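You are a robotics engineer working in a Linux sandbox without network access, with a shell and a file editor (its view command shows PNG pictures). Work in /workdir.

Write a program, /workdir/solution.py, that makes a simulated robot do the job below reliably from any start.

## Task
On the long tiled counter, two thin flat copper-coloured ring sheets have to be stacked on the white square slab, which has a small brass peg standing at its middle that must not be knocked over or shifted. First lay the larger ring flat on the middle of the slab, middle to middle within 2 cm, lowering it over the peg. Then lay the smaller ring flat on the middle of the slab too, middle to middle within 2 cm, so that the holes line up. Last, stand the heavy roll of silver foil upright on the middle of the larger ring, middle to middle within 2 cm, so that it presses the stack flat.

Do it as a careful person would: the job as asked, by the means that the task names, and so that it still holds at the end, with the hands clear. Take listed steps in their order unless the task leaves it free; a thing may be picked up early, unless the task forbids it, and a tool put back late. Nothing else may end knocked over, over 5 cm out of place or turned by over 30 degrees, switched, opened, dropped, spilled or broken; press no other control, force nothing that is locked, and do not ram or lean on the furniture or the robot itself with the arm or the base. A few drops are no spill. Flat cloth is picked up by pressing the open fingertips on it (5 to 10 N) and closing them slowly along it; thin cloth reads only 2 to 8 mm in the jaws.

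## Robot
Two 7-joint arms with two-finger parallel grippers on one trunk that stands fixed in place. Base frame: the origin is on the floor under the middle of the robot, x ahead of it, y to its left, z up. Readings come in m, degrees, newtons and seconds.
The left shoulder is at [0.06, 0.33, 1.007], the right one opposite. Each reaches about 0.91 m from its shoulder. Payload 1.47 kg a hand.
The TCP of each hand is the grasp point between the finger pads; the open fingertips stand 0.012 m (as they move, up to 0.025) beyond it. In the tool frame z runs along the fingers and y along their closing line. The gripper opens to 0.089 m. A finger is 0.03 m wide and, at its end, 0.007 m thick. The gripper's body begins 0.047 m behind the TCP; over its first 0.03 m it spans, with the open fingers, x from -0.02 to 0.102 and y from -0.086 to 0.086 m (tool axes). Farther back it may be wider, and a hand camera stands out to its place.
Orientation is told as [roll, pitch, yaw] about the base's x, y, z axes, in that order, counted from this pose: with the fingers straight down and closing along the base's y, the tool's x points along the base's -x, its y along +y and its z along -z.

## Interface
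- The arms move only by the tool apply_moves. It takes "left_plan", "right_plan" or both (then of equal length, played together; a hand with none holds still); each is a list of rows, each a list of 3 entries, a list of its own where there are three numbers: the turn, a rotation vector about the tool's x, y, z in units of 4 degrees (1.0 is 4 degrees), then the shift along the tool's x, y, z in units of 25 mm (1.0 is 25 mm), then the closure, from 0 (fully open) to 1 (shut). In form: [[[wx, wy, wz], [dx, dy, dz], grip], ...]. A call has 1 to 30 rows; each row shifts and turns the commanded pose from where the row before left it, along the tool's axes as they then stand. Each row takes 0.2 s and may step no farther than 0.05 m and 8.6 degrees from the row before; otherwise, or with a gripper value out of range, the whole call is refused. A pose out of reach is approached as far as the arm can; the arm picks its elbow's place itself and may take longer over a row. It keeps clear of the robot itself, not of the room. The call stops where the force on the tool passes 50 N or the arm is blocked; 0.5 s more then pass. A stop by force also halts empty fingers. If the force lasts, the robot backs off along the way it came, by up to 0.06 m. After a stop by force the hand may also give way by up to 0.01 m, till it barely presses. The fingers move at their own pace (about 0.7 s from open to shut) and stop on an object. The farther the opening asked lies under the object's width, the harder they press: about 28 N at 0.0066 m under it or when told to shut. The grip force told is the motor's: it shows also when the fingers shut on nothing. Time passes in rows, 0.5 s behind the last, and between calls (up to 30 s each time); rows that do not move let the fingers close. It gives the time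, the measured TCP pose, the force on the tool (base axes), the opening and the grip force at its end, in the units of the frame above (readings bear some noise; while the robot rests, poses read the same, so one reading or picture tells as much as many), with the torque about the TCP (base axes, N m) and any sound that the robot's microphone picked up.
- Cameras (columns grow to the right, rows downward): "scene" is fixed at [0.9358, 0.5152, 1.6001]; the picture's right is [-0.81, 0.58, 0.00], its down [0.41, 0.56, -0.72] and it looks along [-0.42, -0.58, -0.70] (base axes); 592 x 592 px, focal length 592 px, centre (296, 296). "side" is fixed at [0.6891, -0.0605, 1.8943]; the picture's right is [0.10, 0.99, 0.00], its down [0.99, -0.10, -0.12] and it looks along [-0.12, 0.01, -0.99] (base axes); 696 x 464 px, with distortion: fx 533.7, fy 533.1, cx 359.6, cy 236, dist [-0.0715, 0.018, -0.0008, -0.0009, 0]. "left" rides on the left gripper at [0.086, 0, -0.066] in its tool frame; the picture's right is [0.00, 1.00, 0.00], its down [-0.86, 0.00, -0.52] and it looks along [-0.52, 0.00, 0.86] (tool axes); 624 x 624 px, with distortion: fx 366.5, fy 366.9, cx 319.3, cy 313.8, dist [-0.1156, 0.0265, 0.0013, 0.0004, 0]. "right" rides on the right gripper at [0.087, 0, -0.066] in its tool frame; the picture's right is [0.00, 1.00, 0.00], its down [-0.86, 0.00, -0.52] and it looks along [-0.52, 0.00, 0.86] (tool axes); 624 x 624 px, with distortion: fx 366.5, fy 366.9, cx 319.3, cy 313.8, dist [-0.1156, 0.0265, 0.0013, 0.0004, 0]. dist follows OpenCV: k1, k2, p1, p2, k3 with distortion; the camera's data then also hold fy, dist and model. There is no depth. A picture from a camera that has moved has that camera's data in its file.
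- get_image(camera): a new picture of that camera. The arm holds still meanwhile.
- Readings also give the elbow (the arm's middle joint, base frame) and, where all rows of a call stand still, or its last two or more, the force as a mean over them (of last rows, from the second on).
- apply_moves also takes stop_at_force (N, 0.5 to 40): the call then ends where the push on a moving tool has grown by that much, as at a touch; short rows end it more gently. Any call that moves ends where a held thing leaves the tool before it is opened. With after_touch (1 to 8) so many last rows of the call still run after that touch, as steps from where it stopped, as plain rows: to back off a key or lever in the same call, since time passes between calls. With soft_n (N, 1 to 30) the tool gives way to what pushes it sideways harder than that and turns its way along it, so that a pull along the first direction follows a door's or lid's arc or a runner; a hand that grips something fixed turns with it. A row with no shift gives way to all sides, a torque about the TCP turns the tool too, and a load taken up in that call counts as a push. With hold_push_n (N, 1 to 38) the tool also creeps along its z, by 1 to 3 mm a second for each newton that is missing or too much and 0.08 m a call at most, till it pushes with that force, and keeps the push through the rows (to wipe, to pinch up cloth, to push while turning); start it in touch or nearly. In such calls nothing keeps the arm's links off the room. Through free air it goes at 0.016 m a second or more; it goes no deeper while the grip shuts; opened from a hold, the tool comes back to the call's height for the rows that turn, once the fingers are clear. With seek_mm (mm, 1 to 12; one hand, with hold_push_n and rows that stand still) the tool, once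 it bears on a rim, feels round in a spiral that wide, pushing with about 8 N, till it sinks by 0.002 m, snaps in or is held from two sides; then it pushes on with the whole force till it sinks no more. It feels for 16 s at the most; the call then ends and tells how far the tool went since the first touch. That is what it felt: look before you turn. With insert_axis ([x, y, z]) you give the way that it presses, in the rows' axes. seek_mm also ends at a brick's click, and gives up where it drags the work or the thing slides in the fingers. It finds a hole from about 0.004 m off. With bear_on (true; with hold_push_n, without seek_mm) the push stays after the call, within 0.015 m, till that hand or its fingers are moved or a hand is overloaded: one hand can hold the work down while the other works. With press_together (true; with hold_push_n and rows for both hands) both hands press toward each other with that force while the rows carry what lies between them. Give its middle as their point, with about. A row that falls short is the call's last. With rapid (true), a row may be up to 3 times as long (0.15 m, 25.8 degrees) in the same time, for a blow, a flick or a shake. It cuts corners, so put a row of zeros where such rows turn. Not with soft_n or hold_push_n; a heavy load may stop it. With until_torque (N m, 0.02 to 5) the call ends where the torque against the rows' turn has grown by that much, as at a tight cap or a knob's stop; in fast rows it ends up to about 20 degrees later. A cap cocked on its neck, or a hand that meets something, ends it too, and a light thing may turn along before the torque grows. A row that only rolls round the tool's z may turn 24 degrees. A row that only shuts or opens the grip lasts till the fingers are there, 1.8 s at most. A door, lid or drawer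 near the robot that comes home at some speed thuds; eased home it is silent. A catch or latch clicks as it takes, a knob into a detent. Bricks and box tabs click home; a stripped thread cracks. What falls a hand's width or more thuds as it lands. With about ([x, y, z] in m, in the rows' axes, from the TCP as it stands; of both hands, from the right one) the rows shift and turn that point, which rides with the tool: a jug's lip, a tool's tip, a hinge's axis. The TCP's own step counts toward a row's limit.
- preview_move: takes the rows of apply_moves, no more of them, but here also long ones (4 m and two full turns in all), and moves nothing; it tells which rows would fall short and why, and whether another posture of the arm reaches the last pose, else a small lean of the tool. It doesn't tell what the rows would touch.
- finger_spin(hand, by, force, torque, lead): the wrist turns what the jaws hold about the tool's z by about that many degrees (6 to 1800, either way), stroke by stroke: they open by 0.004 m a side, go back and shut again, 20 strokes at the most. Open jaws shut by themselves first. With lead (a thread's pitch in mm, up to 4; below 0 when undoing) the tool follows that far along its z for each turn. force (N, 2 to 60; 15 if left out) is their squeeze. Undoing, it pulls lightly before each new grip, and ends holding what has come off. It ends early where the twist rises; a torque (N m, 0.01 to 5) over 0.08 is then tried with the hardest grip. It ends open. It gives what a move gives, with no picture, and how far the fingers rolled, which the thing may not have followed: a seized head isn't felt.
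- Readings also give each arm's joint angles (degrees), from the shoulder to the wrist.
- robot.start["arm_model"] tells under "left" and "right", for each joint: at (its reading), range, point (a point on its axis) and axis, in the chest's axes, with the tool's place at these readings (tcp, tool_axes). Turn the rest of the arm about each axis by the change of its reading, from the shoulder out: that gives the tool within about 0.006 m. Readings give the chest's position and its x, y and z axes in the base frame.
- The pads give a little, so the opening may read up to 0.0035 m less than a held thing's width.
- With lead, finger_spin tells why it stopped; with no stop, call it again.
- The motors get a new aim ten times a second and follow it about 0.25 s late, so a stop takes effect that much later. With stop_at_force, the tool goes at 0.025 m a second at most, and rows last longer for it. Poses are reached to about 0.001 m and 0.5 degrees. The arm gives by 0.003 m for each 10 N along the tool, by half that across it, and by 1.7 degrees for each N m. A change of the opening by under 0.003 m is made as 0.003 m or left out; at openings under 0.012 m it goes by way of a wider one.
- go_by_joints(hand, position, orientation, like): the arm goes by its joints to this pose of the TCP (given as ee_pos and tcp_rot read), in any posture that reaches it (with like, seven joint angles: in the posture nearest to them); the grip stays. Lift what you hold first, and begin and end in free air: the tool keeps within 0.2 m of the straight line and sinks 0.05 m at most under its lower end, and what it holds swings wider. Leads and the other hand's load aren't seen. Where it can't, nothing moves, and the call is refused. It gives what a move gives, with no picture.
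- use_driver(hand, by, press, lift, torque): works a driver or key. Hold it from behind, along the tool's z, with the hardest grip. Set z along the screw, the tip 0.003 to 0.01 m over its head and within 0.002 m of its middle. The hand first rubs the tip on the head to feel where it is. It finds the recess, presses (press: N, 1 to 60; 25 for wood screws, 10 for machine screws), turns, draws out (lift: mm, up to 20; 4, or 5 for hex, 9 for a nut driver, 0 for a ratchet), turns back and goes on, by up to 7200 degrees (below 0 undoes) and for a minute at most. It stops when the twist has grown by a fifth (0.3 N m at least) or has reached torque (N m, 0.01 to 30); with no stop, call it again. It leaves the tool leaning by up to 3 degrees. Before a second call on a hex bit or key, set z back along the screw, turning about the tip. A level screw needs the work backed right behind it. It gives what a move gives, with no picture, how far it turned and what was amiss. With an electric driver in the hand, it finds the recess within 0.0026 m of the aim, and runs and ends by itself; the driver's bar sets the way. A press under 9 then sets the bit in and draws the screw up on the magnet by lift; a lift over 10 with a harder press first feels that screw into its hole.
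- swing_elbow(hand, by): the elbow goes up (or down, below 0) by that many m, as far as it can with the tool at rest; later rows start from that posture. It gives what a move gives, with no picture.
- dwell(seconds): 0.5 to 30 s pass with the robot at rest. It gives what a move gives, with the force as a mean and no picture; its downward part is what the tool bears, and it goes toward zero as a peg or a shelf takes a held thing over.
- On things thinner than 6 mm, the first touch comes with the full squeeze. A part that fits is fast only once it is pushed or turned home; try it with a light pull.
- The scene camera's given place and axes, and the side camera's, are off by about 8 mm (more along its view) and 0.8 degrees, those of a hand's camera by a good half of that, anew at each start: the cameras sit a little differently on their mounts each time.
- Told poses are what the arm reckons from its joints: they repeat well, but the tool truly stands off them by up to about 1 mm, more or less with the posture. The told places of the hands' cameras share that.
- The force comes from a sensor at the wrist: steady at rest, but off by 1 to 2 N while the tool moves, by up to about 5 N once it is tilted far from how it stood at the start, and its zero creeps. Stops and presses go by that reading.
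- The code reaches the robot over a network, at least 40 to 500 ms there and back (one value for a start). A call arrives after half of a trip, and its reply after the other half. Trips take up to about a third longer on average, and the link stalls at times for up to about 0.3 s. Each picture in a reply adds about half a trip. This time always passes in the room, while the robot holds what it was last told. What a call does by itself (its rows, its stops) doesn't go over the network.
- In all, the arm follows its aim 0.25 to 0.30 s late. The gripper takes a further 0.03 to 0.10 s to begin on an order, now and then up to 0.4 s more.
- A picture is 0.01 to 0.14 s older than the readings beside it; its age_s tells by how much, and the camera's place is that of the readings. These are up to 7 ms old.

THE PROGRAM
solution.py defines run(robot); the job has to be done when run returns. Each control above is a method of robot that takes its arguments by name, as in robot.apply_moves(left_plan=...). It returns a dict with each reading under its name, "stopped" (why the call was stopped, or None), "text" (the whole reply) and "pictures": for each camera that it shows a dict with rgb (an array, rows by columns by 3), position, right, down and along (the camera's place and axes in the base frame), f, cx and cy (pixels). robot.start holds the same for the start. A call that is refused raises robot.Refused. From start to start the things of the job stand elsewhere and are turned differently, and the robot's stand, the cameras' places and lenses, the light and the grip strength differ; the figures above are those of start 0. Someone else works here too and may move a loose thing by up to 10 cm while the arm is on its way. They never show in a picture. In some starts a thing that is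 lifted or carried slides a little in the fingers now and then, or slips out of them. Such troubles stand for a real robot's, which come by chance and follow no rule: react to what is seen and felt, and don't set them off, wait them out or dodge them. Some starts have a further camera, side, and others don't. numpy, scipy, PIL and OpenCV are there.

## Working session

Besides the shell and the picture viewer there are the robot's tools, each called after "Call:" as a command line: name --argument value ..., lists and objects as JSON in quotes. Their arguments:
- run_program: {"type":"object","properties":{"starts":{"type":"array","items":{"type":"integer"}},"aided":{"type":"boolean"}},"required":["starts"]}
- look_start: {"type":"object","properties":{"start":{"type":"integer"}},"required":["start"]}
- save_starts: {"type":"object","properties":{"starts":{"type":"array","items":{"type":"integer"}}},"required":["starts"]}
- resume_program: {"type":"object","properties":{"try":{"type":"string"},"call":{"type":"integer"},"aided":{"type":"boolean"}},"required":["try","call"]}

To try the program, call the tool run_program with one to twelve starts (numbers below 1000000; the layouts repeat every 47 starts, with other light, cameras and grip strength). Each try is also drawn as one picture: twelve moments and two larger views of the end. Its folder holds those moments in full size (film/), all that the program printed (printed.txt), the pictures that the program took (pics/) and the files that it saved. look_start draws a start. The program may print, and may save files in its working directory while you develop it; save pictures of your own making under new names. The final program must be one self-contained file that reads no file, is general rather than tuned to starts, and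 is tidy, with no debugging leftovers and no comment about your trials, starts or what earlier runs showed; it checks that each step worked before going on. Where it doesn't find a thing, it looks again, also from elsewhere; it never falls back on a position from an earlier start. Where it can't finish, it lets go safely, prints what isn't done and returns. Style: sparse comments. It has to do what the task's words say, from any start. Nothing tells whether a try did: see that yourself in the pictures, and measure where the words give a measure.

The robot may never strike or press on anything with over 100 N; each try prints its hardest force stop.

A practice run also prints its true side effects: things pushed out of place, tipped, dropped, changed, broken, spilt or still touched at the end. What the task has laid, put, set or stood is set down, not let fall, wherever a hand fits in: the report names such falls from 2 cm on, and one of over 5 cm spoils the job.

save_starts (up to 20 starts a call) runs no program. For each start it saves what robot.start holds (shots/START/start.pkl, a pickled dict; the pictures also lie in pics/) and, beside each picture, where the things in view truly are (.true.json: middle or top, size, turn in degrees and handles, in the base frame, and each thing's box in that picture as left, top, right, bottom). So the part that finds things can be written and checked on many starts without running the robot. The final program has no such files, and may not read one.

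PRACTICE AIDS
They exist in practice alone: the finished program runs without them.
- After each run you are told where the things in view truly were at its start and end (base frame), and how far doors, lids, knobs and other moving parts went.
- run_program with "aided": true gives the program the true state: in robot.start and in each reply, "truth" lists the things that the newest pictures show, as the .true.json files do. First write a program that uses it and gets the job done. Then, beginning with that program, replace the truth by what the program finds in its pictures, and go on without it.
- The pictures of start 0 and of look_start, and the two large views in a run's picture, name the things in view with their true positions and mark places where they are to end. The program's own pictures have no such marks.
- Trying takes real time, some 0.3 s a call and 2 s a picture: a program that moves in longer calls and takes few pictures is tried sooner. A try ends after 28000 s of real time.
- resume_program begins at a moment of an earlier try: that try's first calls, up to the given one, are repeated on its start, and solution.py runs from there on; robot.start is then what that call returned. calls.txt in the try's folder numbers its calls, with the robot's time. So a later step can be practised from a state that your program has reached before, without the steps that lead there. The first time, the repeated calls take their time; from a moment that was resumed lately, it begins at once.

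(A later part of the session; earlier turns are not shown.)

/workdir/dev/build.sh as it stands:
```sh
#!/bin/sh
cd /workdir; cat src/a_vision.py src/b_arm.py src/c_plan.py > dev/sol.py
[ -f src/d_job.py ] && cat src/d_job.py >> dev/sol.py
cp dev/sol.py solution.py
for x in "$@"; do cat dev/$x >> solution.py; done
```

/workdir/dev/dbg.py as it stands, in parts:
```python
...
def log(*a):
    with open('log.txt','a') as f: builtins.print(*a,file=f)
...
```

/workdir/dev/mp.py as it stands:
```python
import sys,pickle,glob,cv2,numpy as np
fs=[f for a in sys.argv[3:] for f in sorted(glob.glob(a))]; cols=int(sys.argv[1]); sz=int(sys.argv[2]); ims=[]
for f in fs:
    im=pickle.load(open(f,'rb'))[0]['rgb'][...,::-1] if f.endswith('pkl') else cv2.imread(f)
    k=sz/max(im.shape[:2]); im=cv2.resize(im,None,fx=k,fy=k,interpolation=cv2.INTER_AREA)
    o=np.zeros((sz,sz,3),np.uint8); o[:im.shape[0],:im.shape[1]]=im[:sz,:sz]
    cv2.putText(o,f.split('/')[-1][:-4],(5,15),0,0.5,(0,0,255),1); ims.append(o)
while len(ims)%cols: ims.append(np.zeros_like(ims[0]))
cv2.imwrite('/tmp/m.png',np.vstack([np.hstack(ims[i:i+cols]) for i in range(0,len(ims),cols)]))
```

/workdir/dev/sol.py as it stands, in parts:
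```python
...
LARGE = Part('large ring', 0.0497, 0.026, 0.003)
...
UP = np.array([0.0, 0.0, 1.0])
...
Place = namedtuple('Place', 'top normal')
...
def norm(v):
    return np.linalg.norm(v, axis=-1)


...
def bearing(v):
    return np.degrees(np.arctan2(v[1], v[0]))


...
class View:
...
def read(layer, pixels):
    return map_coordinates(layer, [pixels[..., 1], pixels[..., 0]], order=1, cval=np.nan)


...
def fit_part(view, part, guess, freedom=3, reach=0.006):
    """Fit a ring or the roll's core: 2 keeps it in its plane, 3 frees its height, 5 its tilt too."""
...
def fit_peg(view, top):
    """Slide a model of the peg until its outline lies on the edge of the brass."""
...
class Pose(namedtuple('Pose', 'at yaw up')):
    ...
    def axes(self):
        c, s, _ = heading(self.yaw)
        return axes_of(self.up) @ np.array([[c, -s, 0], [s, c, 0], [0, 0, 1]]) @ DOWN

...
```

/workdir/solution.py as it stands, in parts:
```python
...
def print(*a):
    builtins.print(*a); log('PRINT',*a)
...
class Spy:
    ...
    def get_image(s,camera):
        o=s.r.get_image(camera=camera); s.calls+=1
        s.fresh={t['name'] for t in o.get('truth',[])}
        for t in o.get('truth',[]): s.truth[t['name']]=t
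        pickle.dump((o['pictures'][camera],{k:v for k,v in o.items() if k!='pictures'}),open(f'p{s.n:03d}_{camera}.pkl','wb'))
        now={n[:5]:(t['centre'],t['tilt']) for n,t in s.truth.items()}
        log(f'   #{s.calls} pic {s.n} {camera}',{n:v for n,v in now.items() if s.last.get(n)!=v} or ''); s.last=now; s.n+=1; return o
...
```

```bash
cd /workdir; cat > dev/probe.py <<'E'
def run(robot):
    s = robot.start
    print(s.get('time'), s.get('stopped'), {k: s[k] for k in s if k.split('_', 1)[-1] in ('ee_pos', 'tcp_rot', 'ft_force', 'gripper_width') and k.startswith(HAND)})
    for cam in (HAND, 'scene'):
        o = robot.get_image(camera=cam)
        print(cam, [(t['name'][:5], t['centre'], t['tilt']) for t in o.get('truth', []) if t['name'][:5] in ('large', 'small', 'foil ', 'brass', 'ointm')])
E
(echo "HAND='right'"; cat dev/probe.py) > solution.py; cat runs/045_start134/printed.txt | head
```

```text
small ring: it slipped out of the fingers
Both rings and the roll are stacked over the peg.
```

Call:
resume_program --try "045_start134" --call 59 --aided true

```text
start 134: the program ran to its end; ended at 121 s after 2 calls; force stops 0; side effects: bath ring small is still touched; picture: runs/047_start134/film.png
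truly, at the start (base frame, m): large bath ring middle [0.674, 0.222, 0.891], turned 7.0 degrees; ointment slab middle [0.68, -0.013, 0.896], turned -90.0 degrees; small bath ring middle [0.764, -0.194, 0.891], turned -76.0 degrees; foil roll middle [0.485, -0.312, 0.922], turned -32.0 degrees; brass weight middle [0.68, -0.013, 0.912], turned 180.0 degrees
truly, at the end (base frame, m): large bath ring middle [0.672, -0.011, 0.903], turned 3.0 degrees; ointment slab middle [0.68, -0.013, 0.896], turned -90.0 degrees; small bath ring middle [0.679, -0.014, 0.93], turned -46.0 degrees; foil roll middle [0.485, -0.312, 0.922], turned -32.0 degrees; brass weight middle [0.68, -0.013, 0.912], turned 180.0 degrees; wooden block middle [0.965, -0.013, 0.912], turned 172.0 degrees
119.7 None {'right_ee_pos': [0.6805, -0.0125, 0.9483], 'right_tcp_rot': [0.5, 1.9, -143.0], 'right_ft_force': [0.0, -0.1, -0.8], 'right_gripper_width': 0.0718}
right [('large', [0.672, -0.011, 0.903], 0), ('ointm', [0.68, -0.013, 0.896], 0), ('small', [0.68, -0.014, 0.93], 2), ('foil ', [0.485, -0.312, 0.922], 0), ('brass', [0.68, -0.013, 0.912], 0)]
scene [('large', [0.672, -0.011, 0.903], 0), ('ointm', [0.68, -0.013, 0.896], 0), ('small', [0.679, -0.014, 0.93], 2), ('foil ', [0.485, -0.312, 0.922], 0), ('brass', [0.68, -0.013, 0.912], 0)]
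```

Call:
resume_program --try "045_start134" --call 60 --aided true

```text
start 134: the program ran to its end; ended at 123 s after 2 calls; force stops 0; side effects: none; picture: runs/048_start134/film.png
truly, at the start (base frame, m): large bath ring middle [0.674, 0.222, 0.891], turned 7.0 degrees; ointment slab middle [0.68, -0.013, 0.896], turned -90.0 degrees; small bath ring middle [0.764, -0.194, 0.891], turned -76.0 degrees; foil roll middle [0.485, -0.312, 0.922], turned -32.0 degrees; brass weight middle [0.68, -0.013, 0.912], turned 180.0 degrees
truly, at the end (base frame, m): large bath ring middle [0.672, -0.011, 0.903], turned 3.0 degrees; ointment slab middle [0.68, -0.013, 0.896], turned -90.0 degrees; small bath ring middle [0.676, -0.009, 0.906], turned -45.0 degrees; foil roll middle [0.485, -0.312, 0.922], turned -32.0 degrees; brass weight middle [0.676, -0.011, 0.912], turned -178.0 degrees; wooden block middle [0.965, -0.013, 0.912], turned 172.0 degrees
122.0 stopped in row 9 (right hand): the held thing left the tool; the commanded pose is now the measured one {'right_ee_pos': [0.68, -0.0125, 0.9317], 'right_tcp_rot': [0.5, 1.8, -142.9], 'right_ft_force': [0.1, -0.1, 0.0], 'right_gripper_width': 0.0573}
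right [('large', [0.672, -0.011, 0.903], 0), ('ointm', [0.68, -0.013, 0.896], 0), ('small', [0.676, -0.009, 0.906], 0), ('foil ', [0.485, -0.312, 0.922], 0), ('brass', [0.676, -0.011, 0.912], 0)]
scene [('large', [0.672, -0.011, 0.903], 0), ('ointm', [0.68, -0.013, 0.896], 0), ('small', [0.676, -0.009, 0.906], 0), ('foil ', [0.485, -0.312, 0.922], 0), ('brass', [0.676, -0.011, 0.912], 0)]
```

Call:
resume_program --try "045_start134" --call 63 --aided true

```text
start 134: the program ran to its end; ended at 127 s after 2 calls; force stops 0; side effects: none; picture: runs/049_start134/film.png
truly, at the start (base frame, m): large bath ring middle [0.674, 0.222, 0.891], turned 7.0 degrees; ointment slab middle [0.68, -0.013, 0.896], turned -90.0 degrees; small bath ring middle [0.764, -0.194, 0.891], turned -76.0 degrees; foil roll middle [0.485, -0.312, 0.922], turned -32.0 degrees; brass weight middle [0.68, -0.013, 0.912], turned 180.0 degrees
truly, at the end (base frame, m): large bath ring middle [0.672, -0.011, 0.903], turned 3.0 degrees; ointment slab middle [0.68, -0.013, 0.896], turned -90.0 degrees; small bath ring middle [0.676, -0.009, 0.906], turned -45.0 degrees; foil roll middle [0.485, -0.312, 0.922], turned -32.0 degrees; brass weight middle [0.676, -0.011, 0.912], turned -178.0 degrees; wooden block middle [0.965, -0.013, 0.912], turned 172.0 degrees
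126.2 None {'right_ee_pos': [0.6577, -0.0258, 1.0149], 'right_tcp_rot': [0.0, 2.9, -152.8], 'right_ft_force': [0.1, -0.1, 0.0], 'right_gripper_width': 0.0888}
right [('large', [0.672, -0.011, 0.903], 0), ('ointm', [0.68, -0.013, 0.896], 0), ('small', [0.676, -0.009, 0.906], 0), ('foil ', [0.485, -0.312, 0.922], 0), ('brass', [0.676, -0.011, 0.912], 0)]
scene [('large', [0.672, -0.011, 0.903], 0), ('ointm', [0.68, -0.013, 0.896], 0), ('small', [0.676, -0.009, 0.906], 0), ('foil ', [0.485, -0.312, 0.922], 0), ('brass', [0.676, -0.011, 0.912], 0)]
```

```bash
cd /workdir; d=runs/045_start142; ls $d/pics/*.png | xargs -n1 basename | tr '\n' ' '; echo; grep get_image $d/calls.txt | awk '{printf "%s:%s ", $1,$2}'; python3 dev/mp.py 8 250 $(ls $d/pics/*.png | grep -v "000_\|scene\|side")
```

```text
000_left.png 000_right.png 000_scene.png 000_side.png 004_right.png 011_left.png 015_left.png 021_right.png 025_right.png 038_right.png 042_right.png 056_right.png 060_right.png 072_right.png 076_right.png 089_left.png 093_left.png 104_left.png 114_left.png 118_right.png 122_right.png 125_scene.png 133_right.png 136_right.png 139_scene.png 147_right.png 157_right.png 159_right.png 162_right.png 171_right.png 179_right.png 183_right.png 191_right.png 194_right.png 196_right.png 199_right.png 201_scene.png 202_side.png 204_right.png 207_right.png 219_right.png 222_right.png 231_right.png 234_right.png 244_right.png 
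3:9.9 8:24.1 11:31.1 16:41.7 19:48.4 29:63.5 32:70.0 43:87.9 46:96.7 56:112.1 59:119.3 70:139.7 73:150.2 82:166.6 91:179.5 94:187.3 97:193.8 100:195.9 107:207.4 110:215.0 113:217.2 120:232.7 129:245.3 131:247.9 134:253.4 142:268.5 149:282.1 152:287.8 160:302.4 162:306.4 164:308.5 167:317.4 169:320.2 170:320.7 172:324.7 175:329.8 186:348.7 189:354.6 197:368.2 200:373.0 209:388.8 
```

View /tmp/m.png

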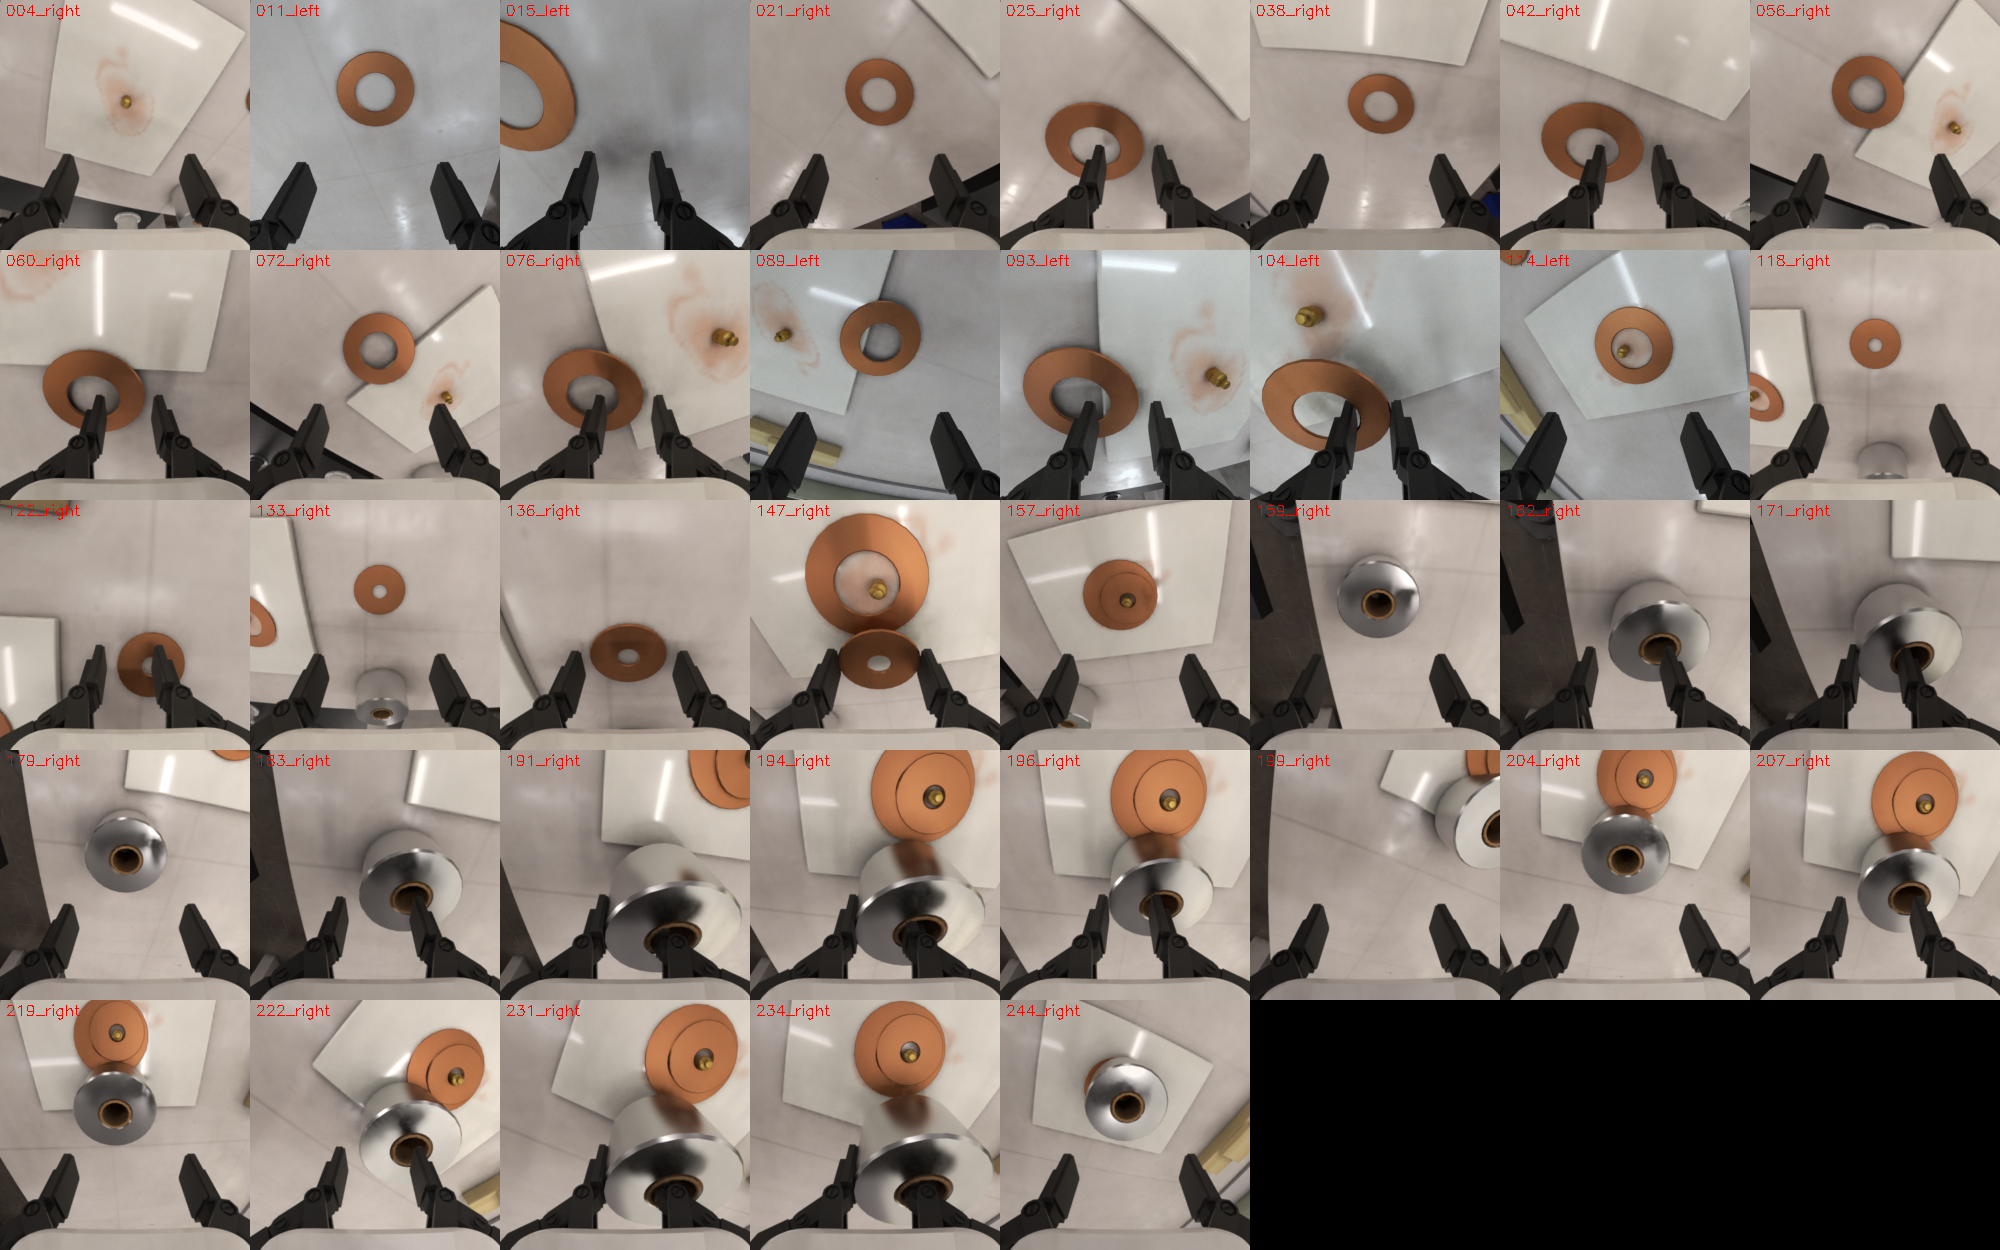

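Call:
resume_program --try "045_start142" --call 163 --aided true

```text
start 142: the program ran to its end; ended at 309 s after 2 calls; force stops 0; side effects: foil roll s2 is still touched; picture: runs/050_start142/film.png
truly, at the start (base frame, m): large bath ring middle [0.603, 0.183, 0.891], turned -42.0 degrees; ointment slab middle [0.68, -0.091, 0.896], turned -90.0 degrees; small bath ring middle [0.766, -0.289, 0.891], turned 11.0 degrees; foil roll middle [0.52, -0.315, 0.922], turned 119.0 degrees; brass weight middle [0.68, -0.091, 0.912], turned 180.0 degrees
truly, at the end (base frame, m): large bath ring middle [0.672, -0.09, 0.903], turned 163.0 degrees; ointment slab middle [0.681, -0.093, 0.896], turned -90.0 degrees; small bath ring middle [0.682, -0.089, 0.906], turned 93.0 degrees; foil roll middle [0.679, -0.174, 0.935], turned 117.0 degrees; brass weight middle [0.681, -0.092, 0.912], turned 179.0 degrees; wooden block middle [0.965, -0.091, 0.912], turned 172.0 degrees
308.3 stopped in row 3 (right hand): the force on the tool changed by as much as was asked; the commanded pose now lies on the row's line, as far along as the tool got {'right_ee_pos': [0.6492, -0.177, 0.9938], 'right_tcp_rot': [0.8, -0.2, -84.0], 'right_ft_force': [0.5, 0.1, 0.3], 'right_gripper_width': 0.0367}
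right [('large', [0.672, -0.09, 0.903], 0), ('ointm', [0.681, -0.093, 0.896], 0), ('small', [0.682, -0.089, 0.906], 0), ('foil ', [0.68, -0.174, 0.936], 3), ('brass', [0.681, -0.092, 0.912], 0)]
scene [('large', [0.672, -0.09, 0.903], 0), ('ointm', [0.681, -0.093, 0.896], 0), ('small', [0.682, -0.089, 0.906], 0), ('foil ', [0.679, -0.174, 0.935], 3), ('brass', [0.681, -0.092, 0.912], 0)]
```

Call:
resume_program --try "045_start142" --call 175 --aided true

```text
start 142: the program ran to its end; ended at 330 s after 2 calls; force stops 0; side effects: none; picture: runs/051_start142/film.png
truly, at the start (base frame, m): large bath ring middle [0.603, 0.183, 0.891], turned -42.0 degrees; ointment slab middle [0.68, -0.091, 0.896], turned -90.0 degrees; small bath ring middle [0.766, -0.289, 0.891], turned 11.0 degrees; foil roll middle [0.52, -0.315, 0.922], turned 119.0 degrees; brass weight middle [0.68, -0.091, 0.912], turned 180.0 degrees
truly, at the end (base frame, m): large bath ring middle [0.672, -0.09, 0.903], turned 163.0 degrees; ointment slab middle [0.681, -0.093, 0.896], turned -90.0 degrees; small bath ring middle [0.682, -0.089, 0.906], turned 93.0 degrees; foil roll middle [0.679, -0.174, 0.936], turned 117.0 degrees; brass weight middle [0.681, -0.092, 0.912], turned 179.0 degrees; wooden block middle [0.965, -0.091, 0.912], turned 172.0 degrees
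329.8 None {'right_ee_pos': [0.6514, -0.187, 0.9999], 'right_tcp_rot': [1.2, 4.9, -76.0], 'right_ft_force': [0.7, 0.8, 0.3], 'right_gripper_width': 0.0567}
right [('large', [0.672, -0.09, 0.903], 0), ('ointm', [0.681, -0.093, 0.896], 0), ('small', [0.682, -0.089, 0.906], 0), ('foil ', [0.679, -0.174, 0.936], 3), ('brass', [0.681, -0.092, 0.912], 0)]
scene [('large', [0.672, -0.09, 0.903], 0), ('ointm', [0.681, -0.093, 0.896], 0), ('small', [0.682, -0.089, 0.906], 0), ('foil ', [0.679, -0.174, 0.936], 3), ('brass', [0.681, -0.092, 0.912], 0)]
```

Call:
resume_program --try "045_start142" --call 189 --aided true

```text
start 142: the program ran to its end; ended at 355 s after 2 calls; force stops 0; side effects: foil roll s2 was dropped, not set down; foil roll was let fall 8 cm into its place; picture: runs/052_start142/film.png
truly, at the start (base frame, m): large bath ring middle [0.603, 0.183, 0.891], turned -42.0 degrees; ointment slab middle [0.68, -0.091, 0.896], turned -90.0 degrees; small bath ring middle [0.766, -0.289, 0.891], turned 11.0 degrees; foil roll middle [0.52, -0.315, 0.922], turned 119.0 degrees; brass weight middle [0.68, -0.091, 0.912], turned 180.0 degrees
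truly, at the end (base frame, m): large bath ring middle [0.672, -0.09, 0.903], turned 163.0 degrees; ointment slab middle [0.681, -0.093, 0.896], turned -90.0 degrees; small bath ring middle [0.682, -0.088, 0.906], turned 92.0 degrees; foil roll middle [0.686, -0.179, 0.935], turned 94.0 degrees; brass weight middle [0.681, -0.091, 0.912], turned 179.0 degrees; wooden block middle [0.965, -0.091, 0.912], turned 172.0 degrees
354.1 None {'right_ee_pos': [0.6543, -0.1963, 0.9973], 'right_tcp_rot': [3.6, 3.4, -45.6], 'right_ft_force': [0.7, 0.7, 0.1], 'right_gripper_width': 0.0571}
right [('large', [0.672, -0.09, 0.903], 0), ('ointm', [0.681, -0.093, 0.896], 0), ('small', [0.682, -0.088, 0.906], 0), ('foil ', [0.686, -0.179, 0.935], 3), ('brass', [0.681, -0.091, 0.912], 0)]
scene [('large', [0.672, -0.09, 0.903], 0), ('ointm', [0.681, -0.093, 0.896], 0), ('small', [0.682, -0.088, 0.906], 0), ('foil ', [0.686, -0.179, 0.935], 3), ('brass', [0.681, -0.091, 0.912], 0)]
```

```bash
cd /workdir; sed -n 156,210p runs/045_start142/calls.txt | awk '{printf "%s:%s:%s ", $1,$2,substr($4,1,3)}'
```

```text
156:295.4:app 157:296.9:app 158:298.5:app 159:302.3:app 160:302.4:get 161:306.3:app 162:306.4:get 163:308.3:app 164:308.5:get 165:316.0:app 166:317.2:app 167:317.4:get 168:320.1:app 169:320.2:get 170:320.7:get 171:324.5:app 172:324.7:get 173:326.1:app 174:329.6:app 175:329.8:get 176:330.9:app 177:331.8:app 178:334.9:app 179:337.0:app 180:338.4:app 181:339.8:app 182:342.4:app 183:344.0:app 184:347.2:app 185:348.5:app 186:348.7:get 187:350.9:app 188:354.4:app 189:354.6:get 190:355.9:app 191:356.8:app 192:360.0:app 193:362.8:app 194:363.8:app 195:365.2:app 196:368.0:app 197:368.2:get 198:371.6:app 199:372.7:app 200:373.0:get 201:374.1:app 202:376.3:app 203:377.2:app 204:381.3:app 205:384.2:app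 206:386.5:app 207:387.5:app 208:388.6:app 209:388.8:get 210:392.2:app 
```

Call:
resume_program --try "045_start142" --call 182 --aided true

```text
start 142: the program ran to its end; ended at 343 s after 2 calls; force stops 0; side effects: foil roll s2 is still touched; picture: runs/053_start142/film.png
truly, at the start (base frame, m): large bath ring middle [0.603, 0.183, 0.891], turned -42.0 degrees; ointment slab middle [0.68, -0.091, 0.896], turned -90.0 degrees; small bath ring middle [0.766, -0.289, 0.891], turned 11.0 degrees; foil roll middle [0.52, -0.315, 0.922], turned 119.0 degrees; brass weight middle [0.68, -0.091, 0.912], turned 180.0 degrees
truly, at the end (base frame, m): large bath ring middle [0.672, -0.09, 0.903], turned 163.0 degrees; ointment slab middle [0.681, -0.093, 0.896], turned -90.0 degrees; small bath ring middle [0.682, -0.088, 0.906], turned 92.0 degrees; foil roll middle [0.69, -0.165, 0.966], turned 109.0 degrees; brass weight middle [0.681, -0.092, 0.912], turned 179.0 degrees; wooden block middle [0.965, -0.091, 0.912], turned 172.0 degrees
342.4 None {'right_ee_pos': [0.6593, -0.1693, 0.9844], 'right_tcp_rot': [0.2, 0.0, -84.2], 'right_ft_force': [0.7, 0.5, -9.0], 'right_gripper_width': 0.0363}
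right [('large', [0.672, -0.09, 0.903], 0), ('ointm', [0.681, -0.093, 0.896], 0), ('small', [0.682, -0.088, 0.906], 0), ('foil ', [0.689, -0.165, 0.965], 1), ('brass', [0.681, -0.092, 0.912], 0)]
scene [('large', [0.672, -0.09, 0.903], 0), ('ointm', [0.681, -0.093, 0.896], 0), ('small', [0.682, -0.088, 0.906], 0), ('foil ', [0.69, -0.166, 0.966], 1), ('brass', [0.681, -0.092, 0.912], 0)]
```

Call:
resume_program --try "045_start142" --call 183 --aided true

```text
start 142: the program ran to its end; ended at 345 s after 2 calls; force stops 0; side effects: foil roll s2 is still touched; picture: runs/054_start142/film.png
truly, at the start (base frame, m): large bath ring middle [0.603, 0.183, 0.891], turned -42.0 degrees; ointment slab middle [0.68, -0.091, 0.896], turned -90.0 degrees; small bath ring middle [0.766, -0.289, 0.891], turned 11.0 degrees; foil roll middle [0.52, -0.315, 0.922], turned 119.0 degrees; brass weight middle [0.68, -0.091, 0.912], turned 180.0 degrees
truly, at the end (base frame, m): large bath ring middle [0.672, -0.09, 0.903], turned 163.0 degrees; ointment slab middle [0.681, -0.093, 0.896], turned -90.0 degrees; small bath ring middle [0.682, -0.088, 0.906], turned 92.0 degrees; foil roll middle [0.69, -0.165, 0.979], turned 109.0 degrees; brass weight middle [0.681, -0.092, 0.912], turned 179.0 degrees; wooden block middle [0.965, -0.091, 0.912], turned 172.0 degrees
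344.3 None {'right_ee_pos': [0.6595, -0.1691, 0.9992], 'right_tcp_rot': [0.2, 0.0, -84.2], 'right_ft_force': [0.5, 0.6, -9.2], 'right_gripper_width': 0.0363}
right [('large', [0.672, -0.09, 0.903], 0), ('ointm', [0.681, -0.093, 0.896], 0), ('small', [0.682, -0.088, 0.906], 0), ('foil ', [0.69, -0.165, 0.979], 1), ('brass', [0.681, -0.092, 0.912], 0)]
scene [('large', [0.672, -0.09, 0.903], 0), ('ointm', [0.681, -0.093, 0.896], 0), ('small', [0.682, -0.088, 0.906], 0), ('foil ', [0.69, -0.165, 0.979], 1), ('brass', [0.681, -0.092, 0.912], 0)]
```

Call:
resume_program --try "045_start142" --call 203 --aided true

```text
start 142: the program ran to its end; ended at 375 s after 2 calls; force stops 0; side effects: foil roll s2 was dropped, not set down; foil roll was let fall 8 cm into its place; picture: runs/055_start142/film.png
truly, at the start (base frame, m): large bath ring middle [0.603, 0.183, 0.891], turned -42.0 degrees; ointment slab middle [0.68, -0.091, 0.896], turned -90.0 degrees; small bath ring middle [0.766, -0.289, 0.891], turned 11.0 degrees; foil roll middle [0.52, -0.315, 0.922], turned 119.0 degrees; brass weight middle [0.68, -0.091, 0.912], turned 180.0 degrees
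truly, at the end (base frame, m): large bath ring middle [0.672, -0.09, 0.903], turned 163.0 degrees; ointment slab middle [0.681, -0.093, 0.896], turned -90.0 degrees; small bath ring middle [0.682, -0.088, 0.906], turned 92.0 degrees; foil roll middle [0.686, -0.179, 0.935], turned 94.0 degrees; brass weight middle [0.681, -0.091, 0.912], turned 179.0 degrees; wooden block middle [0.965, -0.091, 0.912], turned 172.0 degrees
374.6 None {'right_ee_pos': [0.6532, -0.1007, 1.0323], 'right_tcp_rot': [1.0, 0.1, -68.8], 'right_ft_force': [0.3, 0.6, 0.2], 'right_gripper_width': 0.0244}
right [('large', [0.672, -0.09, 0.903], 0), ('ointm', [0.681, -0.093, 0.896], 0), ('small', [0.682, -0.088, 0.906], 0), ('foil ', [0.686, -0.179, 0.935], 3), ('brass', [0.681, -0.091, 0.912], 0)]
scene [('large', [0.672, -0.09, 0.903], 0), ('ointm', [0.681, -0.093, 0.896], 0), ('small', [0.682, -0.088, 0.906], 0), ('foil ', [0.686, -0.179, 0.935], 3), ('brass', [0.681, -0.091, 0.912], 0)]
```

Call:
resume_program --try "045_start142" --call 204 --aided true

```text
start 142: the program ran to its end; ended at 379 s after 2 calls; force stops 0; side effects: foil roll s2 was dropped, not set down; foil roll was let fall 8 cm into its place; picture: runs/056_start142/film.png
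truly, at the start (base frame, m): large bath ring middle [0.603, 0.183, 0.891], turned -42.0 degrees; ointment slab middle [0.68, -0.091, 0.896], turned -90.0 degrees; small bath ring middle [0.766, -0.289, 0.891], turned 11.0 degrees; foil roll middle [0.52, -0.315, 0.922], turned 119.0 degrees; brass weight middle [0.68, -0.091, 0.912], turned 180.0 degrees
truly, at the end (base frame, m): large bath ring middle [0.672, -0.09, 0.903], turned 163.0 degrees; ointment slab middle [0.681, -0.093, 0.896], turned -90.0 degrees; small bath ring middle [0.682, -0.088, 0.906], turned 92.0 degrees; foil roll middle [0.686, -0.179, 0.935], turned 94.0 degrees; brass weight middle [0.681, -0.091, 0.912], turned 179.0 degrees; wooden block middle [0.965, -0.091, 0.912], turned 172.0 degrees
378.7 None {'right_ee_pos': [0.6538, -0.1005, 0.9828], 'right_tcp_rot': [1.0, 0.1, -68.8], 'right_ft_force': [0.2, 0.5, 0.1], 'right_gripper_width': 0.0244}
right [('large', [0.672, -0.09, 0.903], 0), ('ointm', [0.681, -0.093, 0.896], 0), ('small', [0.682, -0.088, 0.906], 0), ('foil ', [0.686, -0.179, 0.935], 3), ('brass', [0.681, -0.091, 0.912], 0)]
scene [('large', [0.672, -0.09, 0.903], 0), ('ointm', [0.681, -0.093, 0.896], 0), ('small', [0.682, -0.088, 0.906], 0), ('foil ', [0.686, -0.179, 0.935], 3), ('brass', [0.681, -0.091, 0.912], 0)]
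```

```bash
cd /workdir; cat > /tmp/x.py <<'E'
import sys,json,glob; sys.path.insert(0,'/workdir/dev')
from sol import *
from PIL import Image
d='/workdir/runs/045_start142/pics/'
def load(n):
    j=json.load(open(d+n+'.json')); j['rgb']=np.array(Image.open(d+n+'.png').convert('RGB')); return j
for n in '004 147 157 194 196 204 207 219 222 231 234'.split():
    v=View(load(n+'_right'))
    p=fit_peg(v,np.array([0.68,-0.091,0.923]))
    L=fit_part(v,LARGE,Place(np.array([0.672,-0.09,0.905]),UP),2)
    print(n,None if p is None else np.round(p*1000,1),np.round(v.position,3),np.round(bearing(v.axes[:,0])))
E
python3 /tmp/x.py; d=runs/045_start142/pics; python3 dev/mp.py 3 560 $d/194_right.png $d/207_right.png $d/222_right.png $d/231_right.png $d/234_right.png $d/244_right.png
```

```text
004 [679.3 -93.1 923. ] [ 0.744 -0.072  1.08 ] -69.0
147 [682.1 -96.7 923. ] [ 0.687 -0.066  1.012] -9.0
157 [682.3 -97.  923. ] [ 0.695 -0.029  1.081] -9.0
194 [682.6 -99.8 923. ] [ 0.632 -0.1    1.05 ] 6.0
196 [681.3 -98.4 923. ] [ 0.64  -0.091  1.059] 6.0
204 [683.2 -98.5 923. ] [ 0.668 -0.112  1.107] 14.0
207 [682.3 -98.3 923. ] [ 0.631 -0.11   1.073] 14.0
219 [683.5 -94.  923. ] [ 0.685 -0.102  1.117] -1.0
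222 [683.6 -92.5 923. ] [ 0.594 -0.142  1.069] 44.0
231 [681.6 -93.5 923. ] [ 0.609 -0.117  1.054] 28.0
234 [683.9 -92.8 923. ] [ 0.647 -0.093  1.068] 21.0
```

View /tmp/m.png

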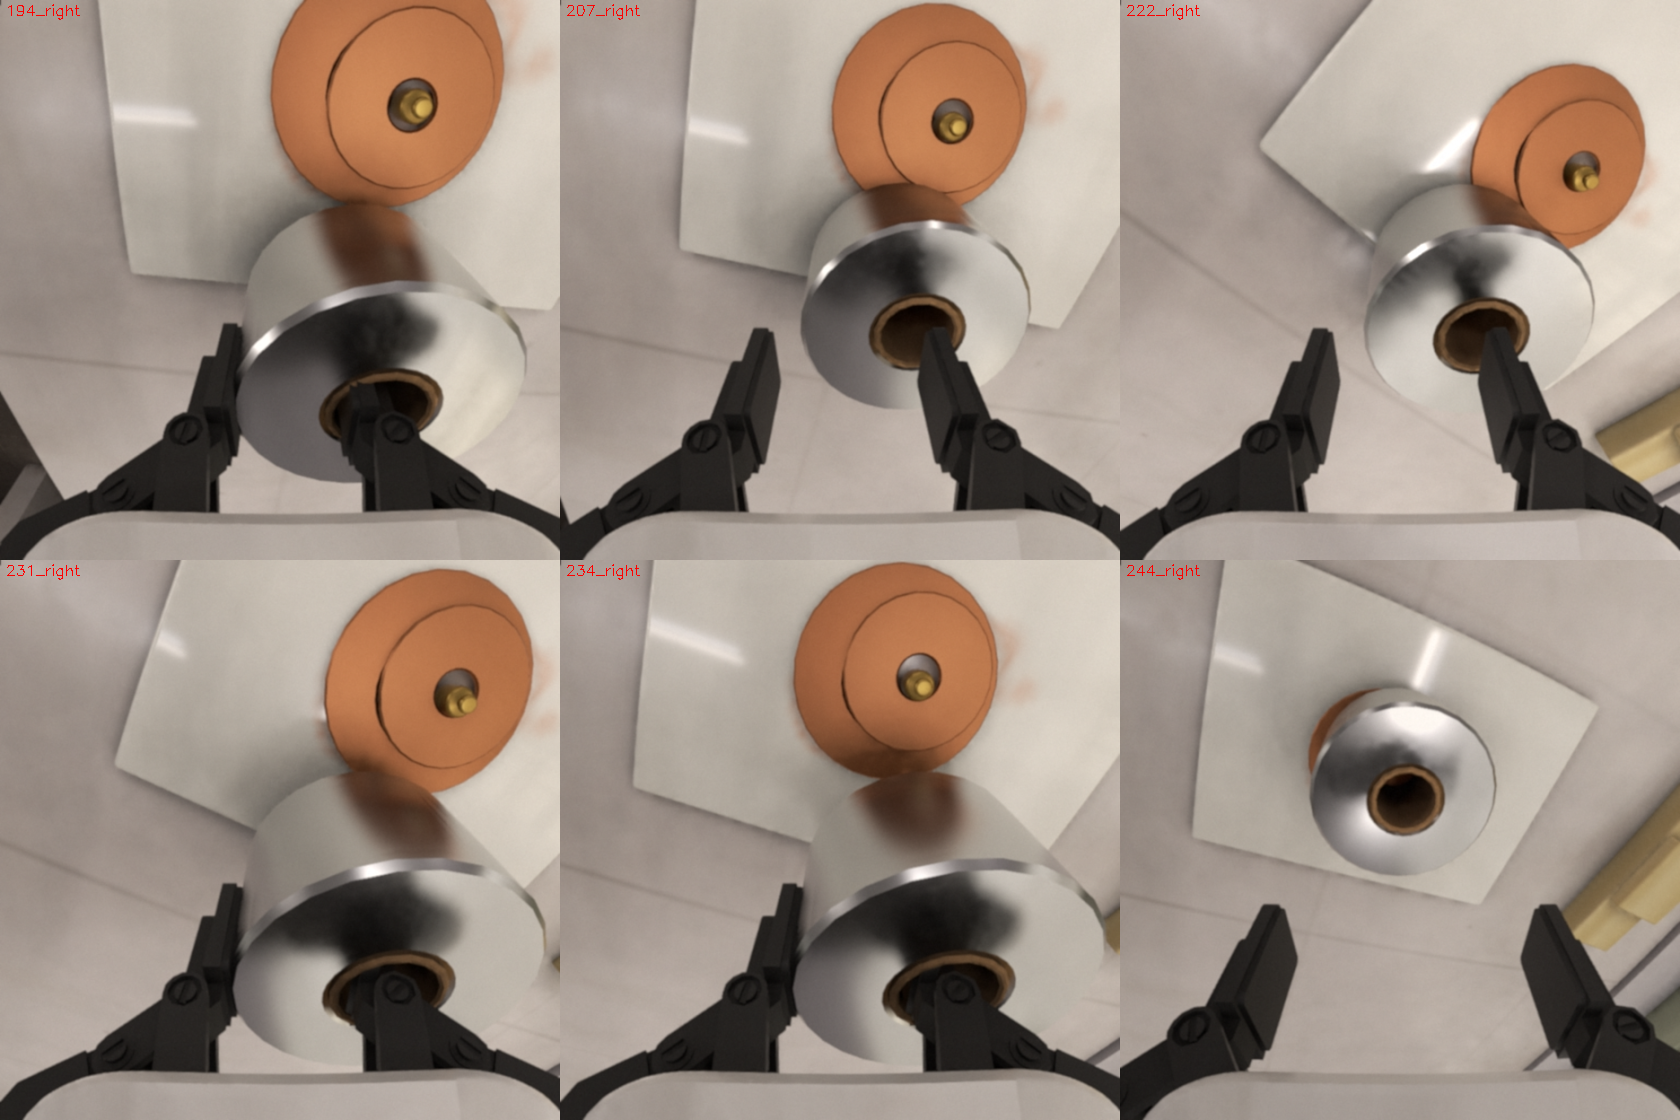

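```bash
cd /workdir; cat > dev/st7.py <<'E'
import re,glob,numpy as np
rows=[]
for f in sorted(glob.glob('/workdir/runs/*/log.txt')):
    t=open(f).read(); run=int(f.split('/')[3][:3])
    b=re.findall(r"'brass': \(\[([^\]]*)\], (\d+)",t)
    if not b or run<20: continue
    p=np.array([eval(x[0]) for x in b]); d=np.linalg.norm(p[:,:2]-p[0,:2],axis=1).max()*1000
    rows.append((f.split('/')[3],round(d,1),max(int(x[1]) for x in b),t.count('slipped out'),t.count('sagged')))
print(len(rows),'with slips',sum(r[3]+r[4]>0 for r in rows),'slips',sum(r[3] for r in rows),'sags',sum(r[4] for r in rows))
for r in rows:
    if r[1]>1.5 or r[2]>2: print(r)
E
python3 dev/st7.py
```

```text
121 with slips 39 slips 62 sags 12
('020_start25', np.float64(25.8), 19, 2, 0)
('020_start33', np.float64(2.2), 0, 0, 0)
('023_start17', np.float64(4.5), 80, 2, 0)
('023_start2', np.float64(5.4), 0, 2, 0)
('026_start11', np.float64(11.0), 0, 0, 0)
('026_start6', np.float64(71.3), 0, 0, 0)
('027_start11', np.float64(8.1), 0, 0, 0)
('027_start4', np.float64(7.1), 0, 0, 0)
('027_start6', np.float64(16.5), 0, 0, 0)
('027_start7', np.float64(2.2), 0, 0, 0)
('028_start6', np.float64(2.2), 0, 0, 0)
('032_start80', np.float64(2.2), 0, 1, 0)
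('036_start19', np.float64(2.0), 0, 0, 0)
('036_start7', np.float64(4.5), 0, 0, 0)
('037_start12', np.float64(9.5), 0, 0, 0)
```

```bash
cd /workdir; sh dev/build.sh; cmp solution.py dev/solution_v045.py && echo same
```

```text
same
```

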